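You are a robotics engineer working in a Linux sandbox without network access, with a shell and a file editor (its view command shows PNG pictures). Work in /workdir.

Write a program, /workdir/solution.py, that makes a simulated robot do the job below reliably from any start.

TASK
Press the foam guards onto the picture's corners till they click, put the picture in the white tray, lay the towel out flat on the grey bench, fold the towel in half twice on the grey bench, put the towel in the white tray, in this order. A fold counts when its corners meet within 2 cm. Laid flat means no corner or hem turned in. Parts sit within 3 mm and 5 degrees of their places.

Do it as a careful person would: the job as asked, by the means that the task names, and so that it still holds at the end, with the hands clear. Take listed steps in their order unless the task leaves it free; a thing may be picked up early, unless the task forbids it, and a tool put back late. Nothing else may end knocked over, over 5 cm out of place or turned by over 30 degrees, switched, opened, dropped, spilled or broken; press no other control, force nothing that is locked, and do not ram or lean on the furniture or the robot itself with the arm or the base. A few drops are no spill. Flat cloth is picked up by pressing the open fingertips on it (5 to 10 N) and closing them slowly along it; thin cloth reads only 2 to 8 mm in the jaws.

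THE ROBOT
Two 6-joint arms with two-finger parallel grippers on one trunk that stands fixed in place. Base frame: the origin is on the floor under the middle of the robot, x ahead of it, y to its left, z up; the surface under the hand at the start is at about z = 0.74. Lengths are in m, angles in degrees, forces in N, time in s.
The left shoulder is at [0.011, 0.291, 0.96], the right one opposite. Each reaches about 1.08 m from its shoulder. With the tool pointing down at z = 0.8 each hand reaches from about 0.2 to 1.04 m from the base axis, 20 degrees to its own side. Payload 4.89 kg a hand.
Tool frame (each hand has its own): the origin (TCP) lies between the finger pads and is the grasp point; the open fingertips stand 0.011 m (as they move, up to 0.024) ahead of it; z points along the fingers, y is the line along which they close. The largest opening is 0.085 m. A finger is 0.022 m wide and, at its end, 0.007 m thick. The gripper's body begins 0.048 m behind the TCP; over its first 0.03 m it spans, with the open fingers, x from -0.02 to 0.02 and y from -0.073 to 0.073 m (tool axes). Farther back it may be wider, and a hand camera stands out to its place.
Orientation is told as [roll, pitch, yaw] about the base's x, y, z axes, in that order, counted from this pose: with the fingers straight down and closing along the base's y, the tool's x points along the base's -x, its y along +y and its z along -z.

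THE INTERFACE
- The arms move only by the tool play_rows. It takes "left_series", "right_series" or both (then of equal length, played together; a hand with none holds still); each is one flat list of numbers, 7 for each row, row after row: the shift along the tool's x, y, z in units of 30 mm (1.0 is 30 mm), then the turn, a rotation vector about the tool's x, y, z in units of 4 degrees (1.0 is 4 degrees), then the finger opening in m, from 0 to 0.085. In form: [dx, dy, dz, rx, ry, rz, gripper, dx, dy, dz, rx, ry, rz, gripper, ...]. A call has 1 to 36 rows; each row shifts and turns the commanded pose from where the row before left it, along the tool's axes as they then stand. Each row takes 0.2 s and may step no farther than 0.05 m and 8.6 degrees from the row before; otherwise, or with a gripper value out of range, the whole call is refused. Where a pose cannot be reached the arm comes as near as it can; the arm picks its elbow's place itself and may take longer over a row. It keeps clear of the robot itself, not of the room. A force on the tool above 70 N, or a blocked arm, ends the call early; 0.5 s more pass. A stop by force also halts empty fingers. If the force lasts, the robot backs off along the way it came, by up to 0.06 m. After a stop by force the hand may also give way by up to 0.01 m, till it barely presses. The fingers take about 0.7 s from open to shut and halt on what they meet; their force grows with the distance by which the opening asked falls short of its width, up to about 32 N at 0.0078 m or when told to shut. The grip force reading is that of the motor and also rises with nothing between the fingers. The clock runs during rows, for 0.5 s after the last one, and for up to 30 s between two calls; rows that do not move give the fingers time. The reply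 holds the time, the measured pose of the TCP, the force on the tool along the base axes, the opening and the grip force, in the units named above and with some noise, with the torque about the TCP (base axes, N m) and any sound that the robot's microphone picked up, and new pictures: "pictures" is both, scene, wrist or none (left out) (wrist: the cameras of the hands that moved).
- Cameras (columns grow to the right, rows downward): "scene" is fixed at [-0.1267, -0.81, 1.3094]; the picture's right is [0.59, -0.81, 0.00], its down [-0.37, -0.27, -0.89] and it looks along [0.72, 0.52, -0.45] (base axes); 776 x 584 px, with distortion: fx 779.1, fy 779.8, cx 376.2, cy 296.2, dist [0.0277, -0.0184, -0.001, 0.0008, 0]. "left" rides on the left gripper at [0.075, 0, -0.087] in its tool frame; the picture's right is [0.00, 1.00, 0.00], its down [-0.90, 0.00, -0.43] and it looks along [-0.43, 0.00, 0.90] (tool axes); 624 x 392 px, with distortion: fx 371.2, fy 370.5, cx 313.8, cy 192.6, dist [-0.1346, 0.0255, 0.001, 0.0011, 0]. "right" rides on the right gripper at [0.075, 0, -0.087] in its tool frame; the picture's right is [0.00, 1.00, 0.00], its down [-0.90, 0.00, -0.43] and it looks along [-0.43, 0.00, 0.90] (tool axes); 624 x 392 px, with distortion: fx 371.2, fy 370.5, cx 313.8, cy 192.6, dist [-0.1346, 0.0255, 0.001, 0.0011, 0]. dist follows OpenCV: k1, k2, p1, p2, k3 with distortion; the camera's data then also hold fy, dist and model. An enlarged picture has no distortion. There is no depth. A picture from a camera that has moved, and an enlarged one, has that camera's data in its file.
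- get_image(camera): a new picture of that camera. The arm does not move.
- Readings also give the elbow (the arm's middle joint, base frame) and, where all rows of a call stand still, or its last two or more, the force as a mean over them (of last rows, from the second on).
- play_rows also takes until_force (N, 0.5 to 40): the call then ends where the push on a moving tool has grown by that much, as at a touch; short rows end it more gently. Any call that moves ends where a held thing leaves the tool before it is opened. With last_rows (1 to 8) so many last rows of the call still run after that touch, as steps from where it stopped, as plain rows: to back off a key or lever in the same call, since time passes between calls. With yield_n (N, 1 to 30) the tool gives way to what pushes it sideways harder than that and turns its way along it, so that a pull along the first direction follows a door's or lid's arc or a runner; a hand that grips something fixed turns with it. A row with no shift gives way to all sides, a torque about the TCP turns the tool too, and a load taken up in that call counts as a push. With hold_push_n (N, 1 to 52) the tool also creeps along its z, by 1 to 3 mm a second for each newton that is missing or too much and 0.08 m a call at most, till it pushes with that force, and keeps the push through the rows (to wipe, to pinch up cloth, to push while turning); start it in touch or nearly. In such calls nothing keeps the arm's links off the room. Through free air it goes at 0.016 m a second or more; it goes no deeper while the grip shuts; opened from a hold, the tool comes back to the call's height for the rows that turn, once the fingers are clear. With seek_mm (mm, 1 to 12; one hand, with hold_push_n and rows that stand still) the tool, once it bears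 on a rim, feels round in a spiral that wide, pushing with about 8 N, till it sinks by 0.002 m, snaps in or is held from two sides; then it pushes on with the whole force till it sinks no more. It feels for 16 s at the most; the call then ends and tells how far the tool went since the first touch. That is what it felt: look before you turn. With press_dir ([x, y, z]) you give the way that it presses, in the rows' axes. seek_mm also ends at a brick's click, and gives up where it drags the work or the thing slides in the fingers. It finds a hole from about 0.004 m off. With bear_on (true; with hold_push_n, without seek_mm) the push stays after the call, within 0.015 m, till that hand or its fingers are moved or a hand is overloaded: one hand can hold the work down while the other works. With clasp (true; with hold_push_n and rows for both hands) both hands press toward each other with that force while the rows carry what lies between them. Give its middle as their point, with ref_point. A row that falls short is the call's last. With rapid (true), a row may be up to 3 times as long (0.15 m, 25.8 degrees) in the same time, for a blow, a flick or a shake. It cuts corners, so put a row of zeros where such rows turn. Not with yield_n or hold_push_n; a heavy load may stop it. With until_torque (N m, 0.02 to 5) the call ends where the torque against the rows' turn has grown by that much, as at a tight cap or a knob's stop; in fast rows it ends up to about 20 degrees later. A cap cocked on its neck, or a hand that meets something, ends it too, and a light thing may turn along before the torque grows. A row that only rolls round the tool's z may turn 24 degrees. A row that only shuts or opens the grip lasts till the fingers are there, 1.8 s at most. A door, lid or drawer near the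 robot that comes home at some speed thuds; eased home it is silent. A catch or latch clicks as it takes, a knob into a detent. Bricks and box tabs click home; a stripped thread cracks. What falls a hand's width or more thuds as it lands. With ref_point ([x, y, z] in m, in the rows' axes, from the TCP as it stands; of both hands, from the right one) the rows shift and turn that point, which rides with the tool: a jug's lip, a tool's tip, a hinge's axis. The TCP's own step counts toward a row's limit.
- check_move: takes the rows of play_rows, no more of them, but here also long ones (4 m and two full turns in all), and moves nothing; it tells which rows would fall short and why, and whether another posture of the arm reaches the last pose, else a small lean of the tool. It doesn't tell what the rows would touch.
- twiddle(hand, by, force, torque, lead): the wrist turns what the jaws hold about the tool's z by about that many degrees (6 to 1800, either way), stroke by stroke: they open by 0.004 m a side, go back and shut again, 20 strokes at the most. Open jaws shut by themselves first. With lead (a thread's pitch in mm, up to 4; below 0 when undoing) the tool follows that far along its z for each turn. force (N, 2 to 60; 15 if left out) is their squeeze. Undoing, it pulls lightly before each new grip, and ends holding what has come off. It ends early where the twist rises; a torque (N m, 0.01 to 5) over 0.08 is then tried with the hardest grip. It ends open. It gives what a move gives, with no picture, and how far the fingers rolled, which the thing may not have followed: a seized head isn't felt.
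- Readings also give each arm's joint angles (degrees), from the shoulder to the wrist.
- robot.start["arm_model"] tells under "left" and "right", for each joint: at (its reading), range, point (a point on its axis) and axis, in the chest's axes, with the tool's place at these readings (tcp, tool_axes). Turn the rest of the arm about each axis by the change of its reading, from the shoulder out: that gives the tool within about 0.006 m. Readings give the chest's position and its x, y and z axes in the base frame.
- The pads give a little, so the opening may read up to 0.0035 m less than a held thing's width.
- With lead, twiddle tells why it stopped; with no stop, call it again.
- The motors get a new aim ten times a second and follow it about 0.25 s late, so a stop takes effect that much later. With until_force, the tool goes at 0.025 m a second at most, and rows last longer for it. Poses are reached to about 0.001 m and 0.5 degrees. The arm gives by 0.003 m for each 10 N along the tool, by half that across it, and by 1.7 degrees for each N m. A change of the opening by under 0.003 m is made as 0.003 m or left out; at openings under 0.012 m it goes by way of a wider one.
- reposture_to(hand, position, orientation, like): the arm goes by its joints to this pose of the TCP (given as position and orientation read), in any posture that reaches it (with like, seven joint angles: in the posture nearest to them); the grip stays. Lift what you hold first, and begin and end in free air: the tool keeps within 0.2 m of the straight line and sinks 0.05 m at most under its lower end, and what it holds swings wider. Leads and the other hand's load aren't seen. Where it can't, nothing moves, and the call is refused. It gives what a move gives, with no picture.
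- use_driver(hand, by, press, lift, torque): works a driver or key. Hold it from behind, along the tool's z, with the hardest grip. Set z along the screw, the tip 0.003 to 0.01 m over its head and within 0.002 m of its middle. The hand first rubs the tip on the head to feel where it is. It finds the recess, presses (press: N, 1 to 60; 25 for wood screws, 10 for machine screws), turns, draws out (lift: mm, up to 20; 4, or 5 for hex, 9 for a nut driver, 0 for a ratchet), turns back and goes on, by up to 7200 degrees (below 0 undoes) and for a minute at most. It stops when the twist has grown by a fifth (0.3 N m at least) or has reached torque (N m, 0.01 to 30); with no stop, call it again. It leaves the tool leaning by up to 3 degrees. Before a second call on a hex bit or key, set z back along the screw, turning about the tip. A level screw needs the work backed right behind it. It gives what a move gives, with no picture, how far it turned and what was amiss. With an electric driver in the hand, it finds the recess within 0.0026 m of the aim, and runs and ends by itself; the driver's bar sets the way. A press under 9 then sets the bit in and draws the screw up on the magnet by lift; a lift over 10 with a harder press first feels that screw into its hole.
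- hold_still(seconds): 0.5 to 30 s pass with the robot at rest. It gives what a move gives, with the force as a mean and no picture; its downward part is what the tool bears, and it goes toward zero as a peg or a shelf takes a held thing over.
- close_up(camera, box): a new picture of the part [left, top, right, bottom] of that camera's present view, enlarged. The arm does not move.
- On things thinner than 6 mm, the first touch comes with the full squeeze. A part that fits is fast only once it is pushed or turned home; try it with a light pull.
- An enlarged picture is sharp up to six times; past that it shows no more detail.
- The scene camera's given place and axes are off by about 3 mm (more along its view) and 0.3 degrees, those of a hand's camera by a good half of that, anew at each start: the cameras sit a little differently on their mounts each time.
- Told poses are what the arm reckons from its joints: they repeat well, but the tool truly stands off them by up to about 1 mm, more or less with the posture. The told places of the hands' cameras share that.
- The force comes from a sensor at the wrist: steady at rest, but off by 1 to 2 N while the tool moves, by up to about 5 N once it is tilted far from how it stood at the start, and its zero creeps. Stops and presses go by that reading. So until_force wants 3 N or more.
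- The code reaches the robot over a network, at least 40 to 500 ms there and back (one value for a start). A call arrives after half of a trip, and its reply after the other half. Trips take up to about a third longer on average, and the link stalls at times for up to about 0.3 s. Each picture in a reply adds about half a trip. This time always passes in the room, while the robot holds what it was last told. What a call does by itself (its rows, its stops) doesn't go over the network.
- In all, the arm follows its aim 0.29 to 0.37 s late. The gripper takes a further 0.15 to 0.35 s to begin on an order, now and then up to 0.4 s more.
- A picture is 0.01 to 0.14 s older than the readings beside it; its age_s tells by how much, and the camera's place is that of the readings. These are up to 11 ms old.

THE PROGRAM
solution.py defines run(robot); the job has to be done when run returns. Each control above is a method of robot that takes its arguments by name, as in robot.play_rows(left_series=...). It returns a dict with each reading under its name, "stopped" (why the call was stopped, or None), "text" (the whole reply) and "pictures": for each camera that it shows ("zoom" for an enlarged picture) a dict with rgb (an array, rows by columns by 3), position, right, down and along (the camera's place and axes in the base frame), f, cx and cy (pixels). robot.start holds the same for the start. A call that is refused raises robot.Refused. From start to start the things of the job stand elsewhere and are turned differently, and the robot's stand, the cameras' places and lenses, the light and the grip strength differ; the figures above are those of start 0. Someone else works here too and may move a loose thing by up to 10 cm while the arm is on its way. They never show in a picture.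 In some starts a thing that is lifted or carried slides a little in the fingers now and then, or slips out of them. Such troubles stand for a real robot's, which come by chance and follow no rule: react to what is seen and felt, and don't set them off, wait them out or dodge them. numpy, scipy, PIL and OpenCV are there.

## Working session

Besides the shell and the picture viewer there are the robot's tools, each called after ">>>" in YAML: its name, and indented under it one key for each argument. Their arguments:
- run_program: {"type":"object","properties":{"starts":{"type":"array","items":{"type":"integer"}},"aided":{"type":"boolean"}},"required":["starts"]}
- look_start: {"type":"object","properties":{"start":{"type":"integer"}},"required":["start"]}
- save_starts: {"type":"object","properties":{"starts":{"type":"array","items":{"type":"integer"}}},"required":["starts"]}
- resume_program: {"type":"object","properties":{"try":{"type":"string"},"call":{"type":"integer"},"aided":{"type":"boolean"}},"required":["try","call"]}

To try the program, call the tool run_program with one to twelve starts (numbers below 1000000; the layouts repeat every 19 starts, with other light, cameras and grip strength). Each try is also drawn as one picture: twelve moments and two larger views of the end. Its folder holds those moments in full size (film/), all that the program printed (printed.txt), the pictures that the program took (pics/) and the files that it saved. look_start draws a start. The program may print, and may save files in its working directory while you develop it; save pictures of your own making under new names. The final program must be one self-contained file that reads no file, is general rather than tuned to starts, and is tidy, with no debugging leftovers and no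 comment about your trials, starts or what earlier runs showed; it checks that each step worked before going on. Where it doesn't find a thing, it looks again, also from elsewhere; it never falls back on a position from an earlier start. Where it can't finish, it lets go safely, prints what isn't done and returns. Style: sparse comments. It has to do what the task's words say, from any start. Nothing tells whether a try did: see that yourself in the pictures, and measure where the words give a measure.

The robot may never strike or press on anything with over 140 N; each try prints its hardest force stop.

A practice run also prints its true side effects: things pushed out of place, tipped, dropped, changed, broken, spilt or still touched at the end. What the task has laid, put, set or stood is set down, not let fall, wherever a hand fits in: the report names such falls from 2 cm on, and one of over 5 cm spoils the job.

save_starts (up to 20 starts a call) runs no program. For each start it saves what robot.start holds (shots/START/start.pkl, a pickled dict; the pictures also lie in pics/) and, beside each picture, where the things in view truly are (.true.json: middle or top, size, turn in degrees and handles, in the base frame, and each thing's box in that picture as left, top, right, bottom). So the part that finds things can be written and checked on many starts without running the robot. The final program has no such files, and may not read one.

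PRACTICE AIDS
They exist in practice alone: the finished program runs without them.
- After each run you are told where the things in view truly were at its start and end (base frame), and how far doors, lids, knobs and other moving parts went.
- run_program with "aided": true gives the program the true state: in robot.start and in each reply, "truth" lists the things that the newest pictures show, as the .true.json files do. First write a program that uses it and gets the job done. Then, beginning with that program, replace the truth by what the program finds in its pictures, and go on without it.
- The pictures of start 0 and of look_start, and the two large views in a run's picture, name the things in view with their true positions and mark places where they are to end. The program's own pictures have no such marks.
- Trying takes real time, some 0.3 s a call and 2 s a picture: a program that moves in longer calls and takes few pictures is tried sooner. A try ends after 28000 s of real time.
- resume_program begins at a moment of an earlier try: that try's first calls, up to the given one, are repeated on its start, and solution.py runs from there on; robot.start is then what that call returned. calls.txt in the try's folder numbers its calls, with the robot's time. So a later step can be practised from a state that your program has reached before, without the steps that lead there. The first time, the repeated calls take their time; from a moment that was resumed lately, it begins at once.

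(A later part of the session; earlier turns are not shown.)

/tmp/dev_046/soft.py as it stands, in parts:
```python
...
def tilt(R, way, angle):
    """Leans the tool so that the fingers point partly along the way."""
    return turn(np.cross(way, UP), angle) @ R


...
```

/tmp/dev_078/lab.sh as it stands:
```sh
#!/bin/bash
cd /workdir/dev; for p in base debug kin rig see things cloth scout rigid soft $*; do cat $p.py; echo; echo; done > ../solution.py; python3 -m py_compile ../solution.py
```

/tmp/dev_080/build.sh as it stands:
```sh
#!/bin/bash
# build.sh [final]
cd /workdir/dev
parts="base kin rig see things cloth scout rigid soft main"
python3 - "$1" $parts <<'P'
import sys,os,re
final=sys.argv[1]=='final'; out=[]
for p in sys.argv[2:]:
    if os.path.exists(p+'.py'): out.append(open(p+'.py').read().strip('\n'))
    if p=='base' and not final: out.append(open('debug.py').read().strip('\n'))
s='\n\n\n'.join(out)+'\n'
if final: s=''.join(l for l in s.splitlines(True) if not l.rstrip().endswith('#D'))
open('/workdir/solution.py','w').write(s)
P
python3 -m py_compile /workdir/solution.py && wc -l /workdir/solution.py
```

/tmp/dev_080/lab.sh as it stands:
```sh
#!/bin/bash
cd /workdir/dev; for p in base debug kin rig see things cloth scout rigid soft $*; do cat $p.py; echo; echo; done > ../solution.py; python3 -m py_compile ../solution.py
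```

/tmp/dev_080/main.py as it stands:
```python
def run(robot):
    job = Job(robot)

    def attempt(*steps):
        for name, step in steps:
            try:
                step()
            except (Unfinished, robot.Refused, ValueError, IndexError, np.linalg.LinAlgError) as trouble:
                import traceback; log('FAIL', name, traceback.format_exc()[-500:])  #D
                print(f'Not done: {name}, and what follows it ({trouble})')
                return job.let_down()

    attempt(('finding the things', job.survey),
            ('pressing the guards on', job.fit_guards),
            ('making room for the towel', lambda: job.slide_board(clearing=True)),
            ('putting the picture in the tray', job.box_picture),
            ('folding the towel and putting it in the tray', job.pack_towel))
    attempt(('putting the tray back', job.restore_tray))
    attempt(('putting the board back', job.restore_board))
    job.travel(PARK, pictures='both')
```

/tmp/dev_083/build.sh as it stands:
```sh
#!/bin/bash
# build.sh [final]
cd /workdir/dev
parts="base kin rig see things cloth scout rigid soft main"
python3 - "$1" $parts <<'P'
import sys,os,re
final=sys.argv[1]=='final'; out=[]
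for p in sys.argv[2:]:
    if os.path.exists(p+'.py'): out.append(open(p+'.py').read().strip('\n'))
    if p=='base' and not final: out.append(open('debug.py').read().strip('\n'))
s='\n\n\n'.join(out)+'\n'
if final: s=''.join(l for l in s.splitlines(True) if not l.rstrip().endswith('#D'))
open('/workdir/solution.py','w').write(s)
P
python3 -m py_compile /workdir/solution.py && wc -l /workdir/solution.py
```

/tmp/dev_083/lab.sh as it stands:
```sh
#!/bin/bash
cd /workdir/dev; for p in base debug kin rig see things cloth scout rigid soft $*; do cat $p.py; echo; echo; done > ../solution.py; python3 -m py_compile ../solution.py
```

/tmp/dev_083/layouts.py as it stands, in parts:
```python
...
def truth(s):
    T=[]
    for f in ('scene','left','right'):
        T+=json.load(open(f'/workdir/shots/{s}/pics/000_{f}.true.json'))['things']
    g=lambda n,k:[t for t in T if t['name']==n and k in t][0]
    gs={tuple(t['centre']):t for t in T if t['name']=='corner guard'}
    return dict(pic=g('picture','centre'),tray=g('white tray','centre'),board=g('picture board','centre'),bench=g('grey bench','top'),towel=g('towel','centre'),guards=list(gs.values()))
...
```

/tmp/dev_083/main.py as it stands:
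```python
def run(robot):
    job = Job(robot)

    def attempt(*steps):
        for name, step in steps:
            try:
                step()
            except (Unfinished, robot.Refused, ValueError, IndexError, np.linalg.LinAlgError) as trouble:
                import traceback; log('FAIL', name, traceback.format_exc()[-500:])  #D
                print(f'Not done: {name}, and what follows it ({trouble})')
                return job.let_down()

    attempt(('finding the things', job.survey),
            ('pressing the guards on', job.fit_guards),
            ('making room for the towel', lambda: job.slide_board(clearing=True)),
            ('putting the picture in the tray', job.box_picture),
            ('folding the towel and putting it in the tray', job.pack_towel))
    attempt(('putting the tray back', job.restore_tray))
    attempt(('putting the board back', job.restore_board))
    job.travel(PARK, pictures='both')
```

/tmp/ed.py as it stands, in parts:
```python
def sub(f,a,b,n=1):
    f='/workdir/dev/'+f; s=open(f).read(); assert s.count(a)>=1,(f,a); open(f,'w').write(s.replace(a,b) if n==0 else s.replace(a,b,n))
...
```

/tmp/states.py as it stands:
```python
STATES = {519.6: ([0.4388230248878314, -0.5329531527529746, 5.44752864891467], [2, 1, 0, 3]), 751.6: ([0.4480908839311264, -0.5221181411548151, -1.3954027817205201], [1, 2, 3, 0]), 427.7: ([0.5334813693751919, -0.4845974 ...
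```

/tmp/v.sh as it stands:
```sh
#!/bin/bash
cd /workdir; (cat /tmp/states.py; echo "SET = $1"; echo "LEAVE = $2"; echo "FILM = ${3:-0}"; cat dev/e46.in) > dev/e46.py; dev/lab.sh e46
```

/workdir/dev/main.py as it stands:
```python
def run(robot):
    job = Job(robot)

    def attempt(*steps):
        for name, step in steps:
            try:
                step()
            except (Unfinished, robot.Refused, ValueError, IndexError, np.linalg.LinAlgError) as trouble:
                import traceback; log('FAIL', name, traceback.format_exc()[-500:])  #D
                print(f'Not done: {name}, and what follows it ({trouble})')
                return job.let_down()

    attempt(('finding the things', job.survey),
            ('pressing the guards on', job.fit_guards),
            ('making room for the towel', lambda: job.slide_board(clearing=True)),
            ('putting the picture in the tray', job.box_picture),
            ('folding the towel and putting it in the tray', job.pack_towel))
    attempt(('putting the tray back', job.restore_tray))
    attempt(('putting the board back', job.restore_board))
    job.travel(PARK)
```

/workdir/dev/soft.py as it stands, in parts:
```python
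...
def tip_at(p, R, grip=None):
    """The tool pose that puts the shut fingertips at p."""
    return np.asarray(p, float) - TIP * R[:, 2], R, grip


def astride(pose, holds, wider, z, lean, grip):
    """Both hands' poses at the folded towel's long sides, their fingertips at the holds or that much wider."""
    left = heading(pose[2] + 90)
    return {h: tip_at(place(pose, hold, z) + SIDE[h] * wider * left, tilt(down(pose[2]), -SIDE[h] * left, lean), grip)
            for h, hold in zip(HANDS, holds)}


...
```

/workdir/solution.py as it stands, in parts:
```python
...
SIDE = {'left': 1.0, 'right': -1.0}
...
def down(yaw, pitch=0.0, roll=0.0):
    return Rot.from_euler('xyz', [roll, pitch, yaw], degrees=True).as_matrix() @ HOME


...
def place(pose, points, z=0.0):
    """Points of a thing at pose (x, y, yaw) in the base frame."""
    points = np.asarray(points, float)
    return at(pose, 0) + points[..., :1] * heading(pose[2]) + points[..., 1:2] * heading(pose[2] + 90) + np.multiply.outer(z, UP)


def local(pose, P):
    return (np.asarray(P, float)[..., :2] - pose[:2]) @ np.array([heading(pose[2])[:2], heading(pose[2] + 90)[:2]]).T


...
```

>>> resume_program:
  try: "086_start2013"
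  call: 140
  aided: true

```text
start 2013: the program ran to its end; ended at 458 s after 3 calls; force stops 0; side effects: none; picture: runs/106_start2013/film.png
truly, at the start (base frame, m): corner guard middle [0.636, 0.098, 0.763], turned 104.0 degrees; corner guard middle [0.562, 0.08, 0.763], turned 104.0 degrees; corner guard middle [0.612, 0.195, 0.763], turned 104.0 degrees; corner guard middle [0.539, 0.178, 0.763], turned 104.0 degrees; picture middle [0.426, 0.099, 0.764], turned 104.0 degrees; white tray top [0.473, -0.541, 0.744], turned -87.0 degrees; towel middle [0.421, -0.141, 0.761], its own corners [[0.386, -0.166, 0.743], [0.475, -0.241, 0.743], [0.456, -0.01, 0.743], [0.281, -0.103, 0.743]], 26% lying open; grey bench top [0.67, -0.22, 0.74], turned -90.0 degrees; picture board middle [0.502, 0.117, 0.749], turned 104.0 degrees; white tray middle [0.473, -0.541, 0.767], turned -87.0 degrees
truly, at the end (base frame, m): corner guard middle [0.435, -0.619, 0.763], turned 3.0 degrees; corner guard middle [0.569, -0.613, 0.763], turned 93.0 degrees; corner guard middle [0.564, -0.52, 0.763], turned -178.0 degrees; picture middle [0.5, -0.569, 0.754], turned 3.0 degrees; white tray top [0.473, -0.541, 0.744], turned -87.0 degrees; towel middle [0.459, -0.538, 0.776], its own corners [[0.374, -0.467, 0.76], [0.376, -0.464, 0.75], [0.369, -0.471, 0.747], [0.367, -0.481, 0.77]], 23% lying open; grey bench top [0.67, -0.22, 0.74], turned -90.0 degrees; white tray middle [0.473, -0.541, 0.767], turned -87.0 degrees; orange t-shirt middle [0.671, -0.821, 0.772], its own corners (two of the hem, then the upper outer ends) [[0.586, -0.835, 0.742], [0.663, -0.817, 0.741], [0.719, -0.919, 0.741], [0.614, -0.747, 0.741]], the middle of its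 top edge [0.761, -0.849, 0.742], 20% lying open
end S19 [[-29, 46, 7], [-22, 52, 10], [-24, 49, 20], [-31, 36, 30]]
```

>>> resume_program:
  try: "081_start83"
  call: 141
  aided: true

```text
start 83: the program ran to its end; ended at 435 s after 3 calls; force stops 0; side effects: linen tray was pushed out of place; picture: runs/107_start83/film.png
truly, at the start (base frame, m): corner guard middle [0.521, 0.194, 0.763], turned -106.0 degrees; corner guard middle [0.595, 0.174, 0.763], turned -106.0 degrees; corner guard middle [0.494, 0.098, 0.763], turned -106.0 degrees; corner guard middle [0.567, 0.077, 0.763], turned -106.0 degrees; picture middle [0.704, 0.091, 0.764], turned -106.0 degrees; white tray top [0.545, -0.604, 0.744], turned -88.0 degrees; towel middle [0.658, -0.221, 0.759], its own corners [[0.612, -0.236, 0.743], [0.668, -0.339, 0.743], [0.76, -0.087, 0.743], [0.531, -0.131, 0.744]], 32% lying open; grey bench top [0.77, -0.27, 0.74], turned -90.0 degrees; picture board middle [0.629, 0.112, 0.749], turned -106.0 degrees; white tray middle [0.545, -0.604, 0.767], turned -88.0 degrees
truly, at the end (base frame, m): corner guard middle [0.637, -0.492, 0.763], turned -178.0 degrees; corner guard middle [0.64, -0.585, 0.763], turned 92.0 degrees; corner guard middle [0.507, -0.589, 0.763], turned 2.0 degrees; picture middle [0.572, -0.541, 0.754], turned -178.0 degrees; white tray top [0.546, -0.51, 0.744], turned -88.0 degrees; towel middle [0.528, -0.501, 0.773], its own corners [[0.448, -0.426, 0.754], [0.443, -0.431, 0.752], [0.443, -0.434, 0.747], [0.432, -0.442, 0.765]], 23% lying open; grey bench top [0.77, -0.27, 0.74], turned -90.0 degrees; white tray middle [0.546, -0.51, 0.767], turned -88.0 degrees; orange t-shirt middle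 [0.771, -0.87, 0.772], its own corners (two of the hem, then the upper outer ends) [[0.686, -0.885, 0.742], [0.763, -0.867, 0.741], [0.819, -0.969, 0.741], [0.714, -0.796, 0.741]], the middle of its top edge [0.861, -0.898, 0.742], 20% lying open
end S23 [[-25, 49, 7], [-25, 52, 12], [-20, 57, 14], [-36, 41, 25]]
```

>>> resume_program:
  try: "086_start2007"
  call: 153
  aided: true

```text
start 2007: the program ran to its end; ended at 528 s after 3 calls; force stops 0; side effects: none; picture: runs/108_start2007/film.png
truly, at the start (base frame, m): corner guard middle [0.459, 0.083, 0.763], turned -92.0 degrees; corner guard middle [0.535, 0.08, 0.763], turned -92.0 degrees; corner guard middle [0.456, -0.017, 0.763], turned -92.0 degrees; corner guard middle [0.532, -0.02, 0.763], turned -92.0 degrees; picture middle [0.661, 0.027, 0.764], turned -92.0 degrees; white tray top [0.453, -0.557, 0.744], turned -85.0 degrees; towel middle [0.501, -0.225, 0.76], its own corners [[0.439, -0.261, 0.743], [0.547, -0.334, 0.743], [0.541, -0.101, 0.744], [0.355, -0.209, 0.745]], 31% lying open; grey bench top [0.67, -0.32, 0.74], turned -90.0 degrees; picture board middle [0.583, 0.029, 0.749], turned -92.0 degrees; white tray middle [0.453, -0.557, 0.767], turned -85.0 degrees
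truly, at the end (base frame, m): corner guard middle [0.542, -0.533, 0.763], turned -175.0 degrees; corner guard middle [0.551, -0.626, 0.763], turned 95.0 degrees; corner guard middle [0.418, -0.639, 0.763], turned 6.0 degrees; picture middle [0.48, -0.586, 0.754], turned -174.0 degrees; white tray top [0.453, -0.557, 0.744], turned -85.0 degrees; towel middle [0.436, -0.554, 0.774], its own corners [[0.343, -0.488, 0.764], [0.344, -0.494, 0.748], [0.354, -0.491, 0.747], [0.335, -0.503, 0.767]], 23% lying open; grey bench top [0.67, -0.32, 0.74], turned -90.0 degrees; white tray middle [0.453, -0.557, 0.767], turned -85.0 degrees; orange t-shirt middle [0.671, -0.92, 0.772], its own corners (two of the hem, then the upper outer ends) [[0.586, -0.935, 0.742], [0.663, -0.917, 0.741], [0.719, -1.019, 0.741], [0.614, -0.846, 0.741]], the middle of its top edge [0.761, -0.948, 0.742], 20% lying open
end S22 [[-19, 47, 7], [-29, 44, 8], [-29, 51, 24], [-39, 36, 27]]
```

```bash
cd /workdir; /tmp/v.sh "((0, 0.86, 25, 0.0), (0, 0.80, 25, 0.0), (0.006, 0.784, 25, 0.0))" "((0.018, 0.784, 25, 0.045, 0.008, 0), (0.022, 0.772, 20, 0.045, 0.008, 0), (0.034, 0.773, 20, 0.045, 0.016, 0), (0.036, 0.796, 25, 0.045, 0.016, 0), (0.045, 0.86, 25, 0.045, 0.016, 0))" 0
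```

```text
(no output)
```

>>> resume_program:
  try: "086_start2013"
  call: 140
  aided: true

```text
start 2013: the program ran to its end; ended at 459 s after 3 calls; force stops 0; side effects: none; picture: runs/109_start2013/film.png
truly, at the start (base frame, m): corner guard middle [0.636, 0.098, 0.763], turned 104.0 degrees; corner guard middle [0.562, 0.08, 0.763], turned 104.0 degrees; corner guard middle [0.612, 0.195, 0.763], turned 104.0 degrees; corner guard middle [0.539, 0.178, 0.763], turned 104.0 degrees; picture middle [0.426, 0.099, 0.764], turned 104.0 degrees; white tray top [0.473, -0.541, 0.744], turned -87.0 degrees; towel middle [0.421, -0.141, 0.761], its own corners [[0.386, -0.166, 0.743], [0.475, -0.241, 0.743], [0.456, -0.01, 0.743], [0.281, -0.103, 0.743]], 26% lying open; grey bench top [0.67, -0.22, 0.74], turned -90.0 degrees; picture board middle [0.502, 0.117, 0.749], turned 104.0 degrees; white tray middle [0.473, -0.541, 0.767], turned -87.0 degrees
truly, at the end (base frame, m): corner guard middle [0.436, -0.619, 0.763], turned 2.0 degrees; corner guard middle [0.57, -0.615, 0.763], turned 92.0 degrees; corner guard middle [0.567, -0.521, 0.763], turned -178.0 degrees; picture middle [0.501, -0.57, 0.754], turned 2.0 degrees; white tray top [0.475, -0.542, 0.744], turned -87.0 degrees; towel middle [0.462, -0.533, 0.775], its own corners [[0.379, -0.457, 0.757], [0.379, -0.454, 0.749], [0.375, -0.462, 0.747], [0.373, -0.468, 0.77]], 24% lying open; grey bench top [0.67, -0.22, 0.74], turned -90.0 degrees; white tray middle [0.475, -0.542, 0.767], turned -87.0 degrees; orange t-shirt middle [0.671, -0.821, 0.772], its own corners (two of the hem, then the upper outer ends) [[0.586, -0.835, 0.742], [0.663, -0.817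, 0.741], [0.719, -0.919, 0.741], [0.614, -0.747, 0.741]], the middle of its top edge [0.761, -0.849, 0.742], 20% lying open
end S15 [[-23, 54, 7], [-18, 62, 9], [-18, 59, 17], [-25, 49, 30]]
```

>>> resume_program:
  try: "081_start83"
  call: 141
  aided: true

```text
start 83: the program ran to its end; ended at 436 s after 3 calls; force stops 0; side effects: linen tray was pushed out of place; picture: runs/110_start83/film.png
truly, at the start (base frame, m): corner guard middle [0.521, 0.194, 0.763], turned -106.0 degrees; corner guard middle [0.595, 0.174, 0.763], turned -106.0 degrees; corner guard middle [0.494, 0.098, 0.763], turned -106.0 degrees; corner guard middle [0.567, 0.077, 0.763], turned -106.0 degrees; picture middle [0.704, 0.091, 0.764], turned -106.0 degrees; white tray top [0.545, -0.604, 0.744], turned -88.0 degrees; towel middle [0.658, -0.221, 0.759], its own corners [[0.612, -0.236, 0.743], [0.668, -0.339, 0.743], [0.76, -0.087, 0.743], [0.531, -0.131, 0.744]], 32% lying open; grey bench top [0.77, -0.27, 0.74], turned -90.0 degrees; picture board middle [0.629, 0.112, 0.749], turned -106.0 degrees; white tray middle [0.545, -0.604, 0.767], turned -88.0 degrees
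truly, at the end (base frame, m): corner guard middle [0.639, -0.492, 0.763], turned 180.0 degrees; corner guard middle [0.639, -0.586, 0.763], turned 90.0 degrees; corner guard middle [0.506, -0.585, 0.763], turned 0.0 degrees; picture middle [0.573, -0.539, 0.754], turned 180.0 degrees; white tray top [0.546, -0.51, 0.744], turned -88.0 degrees; towel middle [0.529, -0.495, 0.773], its own corners [[0.446, -0.416, 0.758], [0.442, -0.426, 0.751], [0.467, -0.446, 0.747], [0.434, -0.429, 0.771]], 23% lying open; grey bench top [0.77, -0.27, 0.74], turned -90.0 degrees; white tray middle [0.546, -0.51, 0.767], turned -88.0 degrees; orange t-shirt middle [0.771, -0.87, 0.772], its own corners (two of the hem, then the upper outer ends) [[0.686, -0.885, 0.742], [0.763, -0.867, 0.741], [0.819, -0.969, 0.741], [0.714, -0.796, 0.741]], the middle of its top edge [0.861, -0.898, 0.742], 20% lying open
end S37 [[-2, 36, 7], [-26, 57, 11], [-22, 67, 18], [-34, 54, 31]]
```

>>> resume_program:
  try: "086_start2007"
  call: 153
  aided: true

```text
start 2007: the program ran to its end; ended at 529 s after 3 calls; force stops 0; side effects: none; picture: runs/111_start2007/film.png
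truly, at the start (base frame, m): corner guard middle [0.459, 0.083, 0.763], turned -92.0 degrees; corner guard middle [0.535, 0.08, 0.763], turned -92.0 degrees; corner guard middle [0.456, -0.017, 0.763], turned -92.0 degrees; corner guard middle [0.532, -0.02, 0.763], turned -92.0 degrees; picture middle [0.661, 0.027, 0.764], turned -92.0 degrees; white tray top [0.453, -0.557, 0.744], turned -85.0 degrees; towel middle [0.501, -0.225, 0.76], its own corners [[0.439, -0.261, 0.743], [0.547, -0.334, 0.743], [0.541, -0.101, 0.744], [0.355, -0.209, 0.745]], 31% lying open; grey bench top [0.67, -0.32, 0.74], turned -90.0 degrees; picture board middle [0.583, 0.029, 0.749], turned -92.0 degrees; white tray middle [0.453, -0.557, 0.767], turned -85.0 degrees
truly, at the end (base frame, m): corner guard middle [0.542, -0.533, 0.763], turned -175.0 degrees; corner guard middle [0.551, -0.626, 0.763], turned 95.0 degrees; corner guard middle [0.418, -0.639, 0.763], turned 6.0 degrees; picture middle [0.48, -0.586, 0.754], turned -174.0 degrees; white tray top [0.453, -0.557, 0.744], turned -85.0 degrees; towel middle [0.437, -0.551, 0.773], its own corners [[0.345, -0.481, 0.756], [0.339, -0.49, 0.75], [0.344, -0.492, 0.747], [0.337, -0.493, 0.768]], 23% lying open; grey bench top [0.67, -0.32, 0.74], turned -90.0 degrees; white tray middle [0.453, -0.557, 0.767], turned -85.0 degrees; orange t-shirt middle [0.671, -0.92, 0.772], its own corners (two of the hem, then the upper outer ends) [[0.586, -0.935, 0.742], [0.663, -0.917, 0.741], [0.719, -1.019, 0.741], [0.614, -0.846, 0.741]], the middle of its top edge [0.761, -0.948, 0.742], 20% lying open
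end S14 [[-29, 46, 7], [-34, 49, 10], [-27, 57, 16], [-36, 46, 28]]
```

```bash
cd /workdir; /tmp/v.sh "((0, 0.86, 25, 0.0, -0.008, 0), (0, 0.80, 25, 0.0, -0.008, 0), (0.006, 0.781, 25, 0.0, -0.008, 0))" "((0.022, 0.781, 25, 0.045, 0.010, 0), (0.032, 0.795, 25, 0.045, 0.016, 0), (0.045, 0.86, 25, 0.045, 0.016, 0))" 0
```

```text
(no output)
```

>>> resume_program:
  try: "086_start2013"
  call: 140
  aided: true

```text
start 2013: the program ran to its end; ended at 458 s after 3 calls; force stops 0; side effects: none; picture: runs/112_start2013/film.png
truly, at the start (base frame, m): corner guard middle [0.636, 0.098, 0.763], turned 104.0 degrees; corner guard middle [0.562, 0.08, 0.763], turned 104.0 degrees; corner guard middle [0.612, 0.195, 0.763], turned 104.0 degrees; corner guard middle [0.539, 0.178, 0.763], turned 104.0 degrees; picture middle [0.426, 0.099, 0.764], turned 104.0 degrees; white tray top [0.473, -0.541, 0.744], turned -87.0 degrees; towel middle [0.421, -0.141, 0.761], its own corners [[0.386, -0.166, 0.743], [0.475, -0.241, 0.743], [0.456, -0.01, 0.743], [0.281, -0.103, 0.743]], 26% lying open; grey bench top [0.67, -0.22, 0.74], turned -90.0 degrees; picture board middle [0.502, 0.117, 0.749], turned 104.0 degrees; white tray middle [0.473, -0.541, 0.767], turned -87.0 degrees
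truly, at the end (base frame, m): corner guard middle [0.435, -0.619, 0.763], turned 3.0 degrees; corner guard middle [0.569, -0.613, 0.763], turned 93.0 degrees; corner guard middle [0.564, -0.52, 0.763], turned -178.0 degrees; picture middle [0.5, -0.569, 0.754], turned 3.0 degrees; white tray top [0.473, -0.541, 0.744], turned -87.0 degrees; towel middle [0.457, -0.535, 0.775], its own corners [[0.376, -0.46, 0.758], [0.375, -0.458, 0.748], [0.367, -0.467, 0.747], [0.371, -0.471, 0.77]], 23% lying open; grey bench top [0.67, -0.22, 0.74], turned -90.0 degrees; white tray middle [0.473, -0.541, 0.767], turned -87.0 degrees; orange t-shirt middle [0.671, -0.821, 0.772], its own corners (two of the hem, then the upper outer ends) [[0.586, -0.835, 0.742], [0.663, -0.817, 0.741], [0.719, -0.919, 0.741], [0.614, -0.747, 0.741]], the middle of its top edge [0.761, -0.849, 0.742], 20% lying open
end S14 [[-31, 50, 7], [-22, 58, 8], [-21, 56, 18], [-27, 46, 30]]
```

>>> resume_program:
  try: "081_start83"
  call: 141
  aided: true

```text
start 83: the program ran to its end; ended at 435 s after 3 calls; force stops 0; side effects: linen tray was pushed out of place; picture: runs/113_start83/film.png
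truly, at the start (base frame, m): corner guard middle [0.521, 0.194, 0.763], turned -106.0 degrees; corner guard middle [0.595, 0.174, 0.763], turned -106.0 degrees; corner guard middle [0.494, 0.098, 0.763], turned -106.0 degrees; corner guard middle [0.567, 0.077, 0.763], turned -106.0 degrees; picture middle [0.704, 0.091, 0.764], turned -106.0 degrees; white tray top [0.545, -0.604, 0.744], turned -88.0 degrees; towel middle [0.658, -0.221, 0.759], its own corners [[0.612, -0.236, 0.743], [0.668, -0.339, 0.743], [0.76, -0.087, 0.743], [0.531, -0.131, 0.744]], 32% lying open; grey bench top [0.77, -0.27, 0.74], turned -90.0 degrees; picture board middle [0.629, 0.112, 0.749], turned -106.0 degrees; white tray middle [0.545, -0.604, 0.767], turned -88.0 degrees
truly, at the end (base frame, m): corner guard middle [0.637, -0.492, 0.763], turned -178.0 degrees; corner guard middle [0.64, -0.585, 0.763], turned 92.0 degrees; corner guard middle [0.507, -0.589, 0.763], turned 2.0 degrees; picture middle [0.572, -0.541, 0.754], turned -178.0 degrees; white tray top [0.546, -0.51, 0.744], turned -88.0 degrees; towel middle [0.522, -0.501, 0.773], its own corners [[0.444, -0.427, 0.754], [0.438, -0.431, 0.752], [0.441, -0.434, 0.747], [0.427, -0.441, 0.762]], 23% lying open; grey bench top [0.77, -0.27, 0.74], turned -90.0 degrees; white tray middle [0.546, -0.51, 0.767], turned -88.0 degrees; orange t-shirt middle [0.771, -0.87, 0.772], its own corners (two of the hem, then the upper outer ends) [[0.686, -0.885, 0.742], [0.763, -0.867, 0.741], [0.819, -0.969, 0.741], [0.714, -0.796, 0.741]], the middle of its top edge [0.861, -0.898, 0.742], 20% lying open
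end S22 [[-27, 49, 7], [-30, 52, 12], [-24, 56, 14], [-41, 42, 22]]
```

>>> resume_program:
  try: "086_start2007"
  call: 153
  aided: true

```text
start 2007: the program ran to its end; ended at 528 s after 3 calls; force stops 0; side effects: none; picture: runs/114_start2007/film.png
truly, at the start (base frame, m): corner guard middle [0.459, 0.083, 0.763], turned -92.0 degrees; corner guard middle [0.535, 0.08, 0.763], turned -92.0 degrees; corner guard middle [0.456, -0.017, 0.763], turned -92.0 degrees; corner guard middle [0.532, -0.02, 0.763], turned -92.0 degrees; picture middle [0.661, 0.027, 0.764], turned -92.0 degrees; white tray top [0.453, -0.557, 0.744], turned -85.0 degrees; towel middle [0.501, -0.225, 0.76], its own corners [[0.439, -0.261, 0.743], [0.547, -0.334, 0.743], [0.541, -0.101, 0.744], [0.355, -0.209, 0.745]], 31% lying open; grey bench top [0.67, -0.32, 0.74], turned -90.0 degrees; picture board middle [0.583, 0.029, 0.749], turned -92.0 degrees; white tray middle [0.453, -0.557, 0.767], turned -85.0 degrees
truly, at the end (base frame, m): corner guard middle [0.542, -0.533, 0.763], turned -175.0 degrees; corner guard middle [0.551, -0.626, 0.763], turned 95.0 degrees; corner guard middle [0.418, -0.639, 0.763], turned 6.0 degrees; picture middle [0.48, -0.586, 0.754], turned -174.0 degrees; white tray top [0.453, -0.557, 0.744], turned -85.0 degrees; towel middle [0.429, -0.556, 0.773], its own corners [[0.337, -0.489, 0.762], [0.333, -0.494, 0.75], [0.344, -0.492, 0.747], [0.331, -0.503, 0.768]], 23% lying open; grey bench top [0.67, -0.32, 0.74], turned -90.0 degrees; white tray middle [0.453, -0.557, 0.767], turned -85.0 degrees; orange t-shirt middle [0.671, -0.92, 0.772], its own corners (two of the hem, then the upper outer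 ends) [[0.586, -0.935, 0.742], [0.663, -0.917, 0.741], [0.719, -1.019, 0.741], [0.614, -0.846, 0.741]], the middle of its top edge [0.761, -0.948, 0.742], 20% lying open
end S17 [[-29, 46, 7], [-40, 46, 10], [-36, 50, 22], [-43, 37, 28]]
```

>>> resume_program:
  try: "086_start2016"
  call: 227
  aided: true

```text
start 2016: the program ran to its end; ended at 760 s after 3 calls; force stops 0; side effects: none; picture: runs/115_start2016/film.png
truly, at the start (base frame, m): corner guard middle [0.655, 0.179, 0.763], turned 177.0 degrees; corner guard middle [0.651, 0.103, 0.763], turned 177.0 degrees; corner guard middle [0.555, 0.184, 0.763], turned 177.0 degrees; corner guard middle [0.551, 0.108, 0.763], turned 177.0 degrees; picture middle [0.595, -0.022, 0.764], turned 177.0 degrees; white tray top [0.458, -0.547, 0.744], turned -91.0 degrees; towel middle [0.43, -0.212, 0.763], its own corners [[0.391, -0.238, 0.743], [0.492, -0.301, 0.743], [0.443, -0.078, 0.743], [0.292, -0.238, 0.743]], 25% lying open; grey bench top [0.67, -0.27, 0.74], turned -90.0 degrees; picture board middle [0.599, 0.056, 0.749], turned 177.0 degrees; white tray middle [0.458, -0.547, 0.767], turned -91.0 degrees
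truly, at the end (base frame, m): corner guard middle [0.549, -0.538, 0.763], turned 179.0 degrees; corner guard middle [0.546, -0.631, 0.763], turned 88.0 degrees; corner guard middle [0.413, -0.627, 0.763], turned -1.0 degrees; picture middle [0.481, -0.582, 0.754], turned 178.0 degrees; white tray top [0.458, -0.547, 0.744], turned -91.0 degrees; towel middle [0.442, -0.539, 0.774], its own corners [[0.349, -0.473, 0.778], [0.371, -0.492, 0.747], [0.356, -0.464, 0.754], [0.357, -0.462, 0.761]], 23% lying open; grey bench top [0.67, -0.27, 0.74], turned -90.0 degrees; white tray middle [0.458, -0.547, 0.767], turned -91.0 degrees; orange t-shirt middle [0.671, -0.871, 0.772], its own corners (two of the hem, then the upper outer ends) [[0.586, -0.885, 0.742], [0.663, -0.867, 0.741], [0.719, -0.969, 0.741], [0.614, -0.797, 0.741]], the middle of its top edge [0.761, -0.899, 0.742], 20% lying open
end S33 [[-17, 24, 7], [-33, 52, 14], [-32, 54, 21], [-40, 43, 38]]
```

```bash
cd /workdir; python3 - <<'E'
import json
for d,t0 in (('086_start2016',751.6),('086_start2013',450.1),('086_start2009',414.7),('086_start2007',519.6)):
    for l in open(f'runs/{d}/truth.jsonl'):
        r=json.loads(l)
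        if abs(r['t']-t0)<0.2:
            print([{k:v for k,v in t.items() if k!='own_corners'} for t in r['truth'] if t['name']=='towel'])
E
sed -n 1,11p dev/soft.py; grep -n "astride" dev/soft.py dev/main.py
```

```text
[{'name': 'towel', 'centre': [0.444, -0.543, 0.843], 'corners': [[0.356, -0.494, 0.875], [0.355, -0.607, 0.837], [0.541, -0.602, 0.848], [0.519, -0.474, 0.81]], 'top_z': 0.901, 'lies_open': 0.18}]
[{'name': 'towel', 'centre': [0.455, -0.54, 0.844], 'corners': [[0.363, -0.491, 0.864], [0.376, -0.614, 0.829], [0.562, -0.58, 0.863], [0.536, -0.467, 0.819]], 'top_z': 0.9, 'lies_open': 0.19}]
[{'name': 'towel', 'centre': [0.461, -0.418, 0.845], 'corners': [[0.357, -0.419, 0.87], [0.415, -0.513, 0.841], [0.572, -0.419, 0.868], [0.511, -0.318, 0.827]], 'top_z': 0.899, 'lies_open': 0.18}]
[{'name': 'towel', 'centre': [0.432, -0.558, 0.846], 'corners': [[0.333, -0.52, 0.867], [0.356, -0.637, 0.833], [0.54, -0.598, 0.864], [0.505, -0.481, 0.823]], 'top_z': 0.9, 'lies_open': 0.18}]
TIP = 0.0235
NEST = (-0.01, 0.026)
SETTING = ((0, 0.86, 25, 0.0), (0, 0.795, 25, 0.0), (0.006, 0.776, 25, 0.0))
LEAVING = ((0.022, 0.778, 25, 0.045), (0.032, 0.794, 25, 0.045), (0.045, 0.86, 25, 0.045))


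def tip_at(p, R, grip=None):
    """The tool pose that puts the shut fingertips at p."""
    return np.asarray(p, float) - TIP * R[:, 2], R, grip


dev/soft.py:12:def astride(pose, holds, wider, z, lean, grip):
dev/soft.py:310:            legs = [astride(self.in_tray(*NEST) + shift, holds, *step) for step in SETTING + LEAVING]
dev/soft.py:342:            return [astride(start + t * (end - start), holds, *SETTING[0]) for t in np.linspace(0, 1, 5)[1:]]
dev/soft.py:344:        self.go(astride(pose, holds, 0, 0.77, 33, 0.0), astride(pose, holds, *SETTING[0]), step=0.015)
dev/soft.py:352:            self.go({h: (at(self.pos[h], 1.05),) for h in HANDS}, astride(pose, holds, 0, 1.03, 25, 0.0), step=0.03)
dev/soft.py:356:        self.go(*[astride(goal, holds, *step) for step in SETTING], {h: () for h in HANDS}, step=0.012)
dev/soft.py:357:        self.go(*[astride(goal, holds, *step) | {'rows': 4} for step in LEAVING], step=0.012)
```

```bash
cd /workdir; cp dev/soft.py /tmp/soft_085.py; python3 - <<'E'
exec(open('/tmp/ed.py').read())
sub('soft.py',"SETTING = ((0, 0.86, 25, 0.0), (0, 0.795, 25, 0.0), (0.006, 0.776, 25, 0.0))","SETTING = ((0, 0, 0.86, 25, 0.0), (-0.006, 0, 0.8, 25, 0.0), (-0.006, 0.006, 0.783, 25, 0.0))")
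sub('soft.py',"LEAVING = ((0.022, 0.778, 25, 0.045), (0.032, 0.794, 25, 0.045), (0.045, 0.86, 25, 0.045))","LEAVING = ((0.012, 0.022, 0.783, 25, 0.045), (0.016, 0.032, 0.796, 25, 0.045), (0.016, 0.045, 0.86, 25, 0.045))")
sub('soft.py',"def astride(pose, holds, wider, z, lean, grip):","def astride(pose, holds, ahead, wider, z, lean, grip):")
sub('soft.py',"their fingertips at the holds or that much wider.","their fingertips that much ahead of the holds and wider.")
sub('soft.py',"""    return {h: tip_at(place(pose, hold, z) + SIDE[h] * wider * left, tilt(down(pose[2]), -SIDE[h] * left, lean), grip)""","""    return {h: tip_at(place(pose, hold + (ahead, SIDE[h] * wider), z), tilt(down(pose[2]), -SIDE[h] * left, lean), grip)""")
sub('soft.py',"astride(pose, holds, 0, 0.77, 33, 0.0)","astride(pose, holds, 0, 0, 0.77, 33, 0.0)")
sub('soft.py',"astride(pose, holds, 0, 1.03, 25, 0.0)","astride(pose, holds, 0, 0, 1.03, 25, 0.0)")
E
dev/build.sh final; diff /tmp/final_085.py solution.py; grep -n "^def place" -A6 solution.py; grep -n "^def local" -A5 solution.py
python3 - <<'E'
import importlib.util, numpy as np
def load(p):
    s=importlib.util.spec_from_file_location('m',p); m=importlib.util.module_from_spec(s); s.loader.exec_module(m); return m
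a,b=load('/tmp/final_085.py'),load('/workdir/solution.py')
pose=np.array([.45,-.5,20.]); holds=[a.local(pose,np.array([.4,-.48,.8])),a.local(pose,np.array([.52,-.52,.8]))]
A=a.astride(pose,holds,0.02,0.8,25,0.0); B=b.astride(pose,holds,0,0.02,0.8,25,0.0); C=b.astride(pose,holds,0.01,0.02,0.8,25,0.0)
for h in A: print(A[h][0]-B[h][0], C[h][0]-B[h][0], abs(A[h][1]-B[h][1]).max())
print([s%19 for s in range(3014,3026)])
E
rm -rf __pycache__
```

```text
1591 /workdir/solution.py
1175,1176c1175,1176
< SETTING = ((0, 0.86, 25, 0.0), (0, 0.795, 25, 0.0), (0.006, 0.776, 25, 0.0))
< LEAVING = ((0.022, 0.778, 25, 0.045), (0.032, 0.794, 25, 0.045), (0.045, 0.86, 25, 0.045))
---
> SETTING = ((0, 0, 0.86, 25, 0.0), (-0.006, 0, 0.8, 25, 0.0), (-0.006, 0.006, 0.783, 25, 0.0))
> LEAVING = ((0.012, 0.022, 0.783, 25, 0.045), (0.016, 0.032, 0.796, 25, 0.045), (0.016, 0.045, 0.86, 25, 0.045))
1184,1185c1184,1185
< def astride(pose, holds, wider, z, lean, grip):
<     """Both hands' poses at the folded towel's long sides, their fingertips at the holds or that much wider."""
---
> def astride(pose, holds, ahead, wider, z, lean, grip):
>     """Both hands' poses at the folded towel's long sides, their fingertips that much ahead of the holds and wider."""
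1187c1187
<     return {h: tip_at(place(pose, hold, z) + SIDE[h] * wider * left, tilt(down(pose[2]), -SIDE[h] * left, lean), grip)
---
>     return {h: tip_at(place(pose, hold + (ahead, SIDE[h] * wider), z), tilt(down(pose[2]), -SIDE[h] * left, lean), grip)
1495c1495
<         self.go(astride(pose, holds, 0, 0.77, 33, 0.0), astride(pose, holds, *SETTING[0]), step=0.015)
---
>         self.go(astride(pose, holds, 0, 0, 0.77, 33, 0.0), astride(pose, holds, *SETTING[0]), step=0.015)
1500c1500
<             self.go({h: (at(self.pos[h], 1.05),) for h in HANDS}, astride(pose, holds, 0, 1.03, 25, 0.0), step=0.03)
---
>             self.go({h: (at(self.pos[h], 1.05),) for h in HANDS}, astride(pose, holds, 0, 0, 1.03, 25, 0.0), step=0.03)
252:def place(pose, points, z=0.0):
253-    """Points of a thing at pose (x, y, yaw) in the base frame."""
254-    points = np.asarray(points, float)
255-    return at(pose, 0) + points[..., :1] * heading(pose[2]) + points[..., 1:2] * heading(pose[2] + 90) + np.multiply.outer(z, UP)
256-
257-
258-def local(pose, P):
258:def local(pose, P):
259-    return (np.asarray(P, float)[..., :2] - pose[:2]) @ np.array([heading(pose[2])[:2], heading(pose[2] + 90)[:2]]).T
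260-
261-
262-def tip_lead(gap):
263-    """How far the fingertips stand ahead of the TCP."""
[-5.55111512e-17  0.00000000e+00  0.00000000e+00] [0.00939693 0.0034202  0.        ] 0.0
[-1.11022302e-16  0.00000000e+00  0.00000000e+00] [0.00939693 0.0034202  0.        ] 0.0
[12, 13, 14, 15, 16, 17, 18, 0, 1, 2, 3, 4]
```

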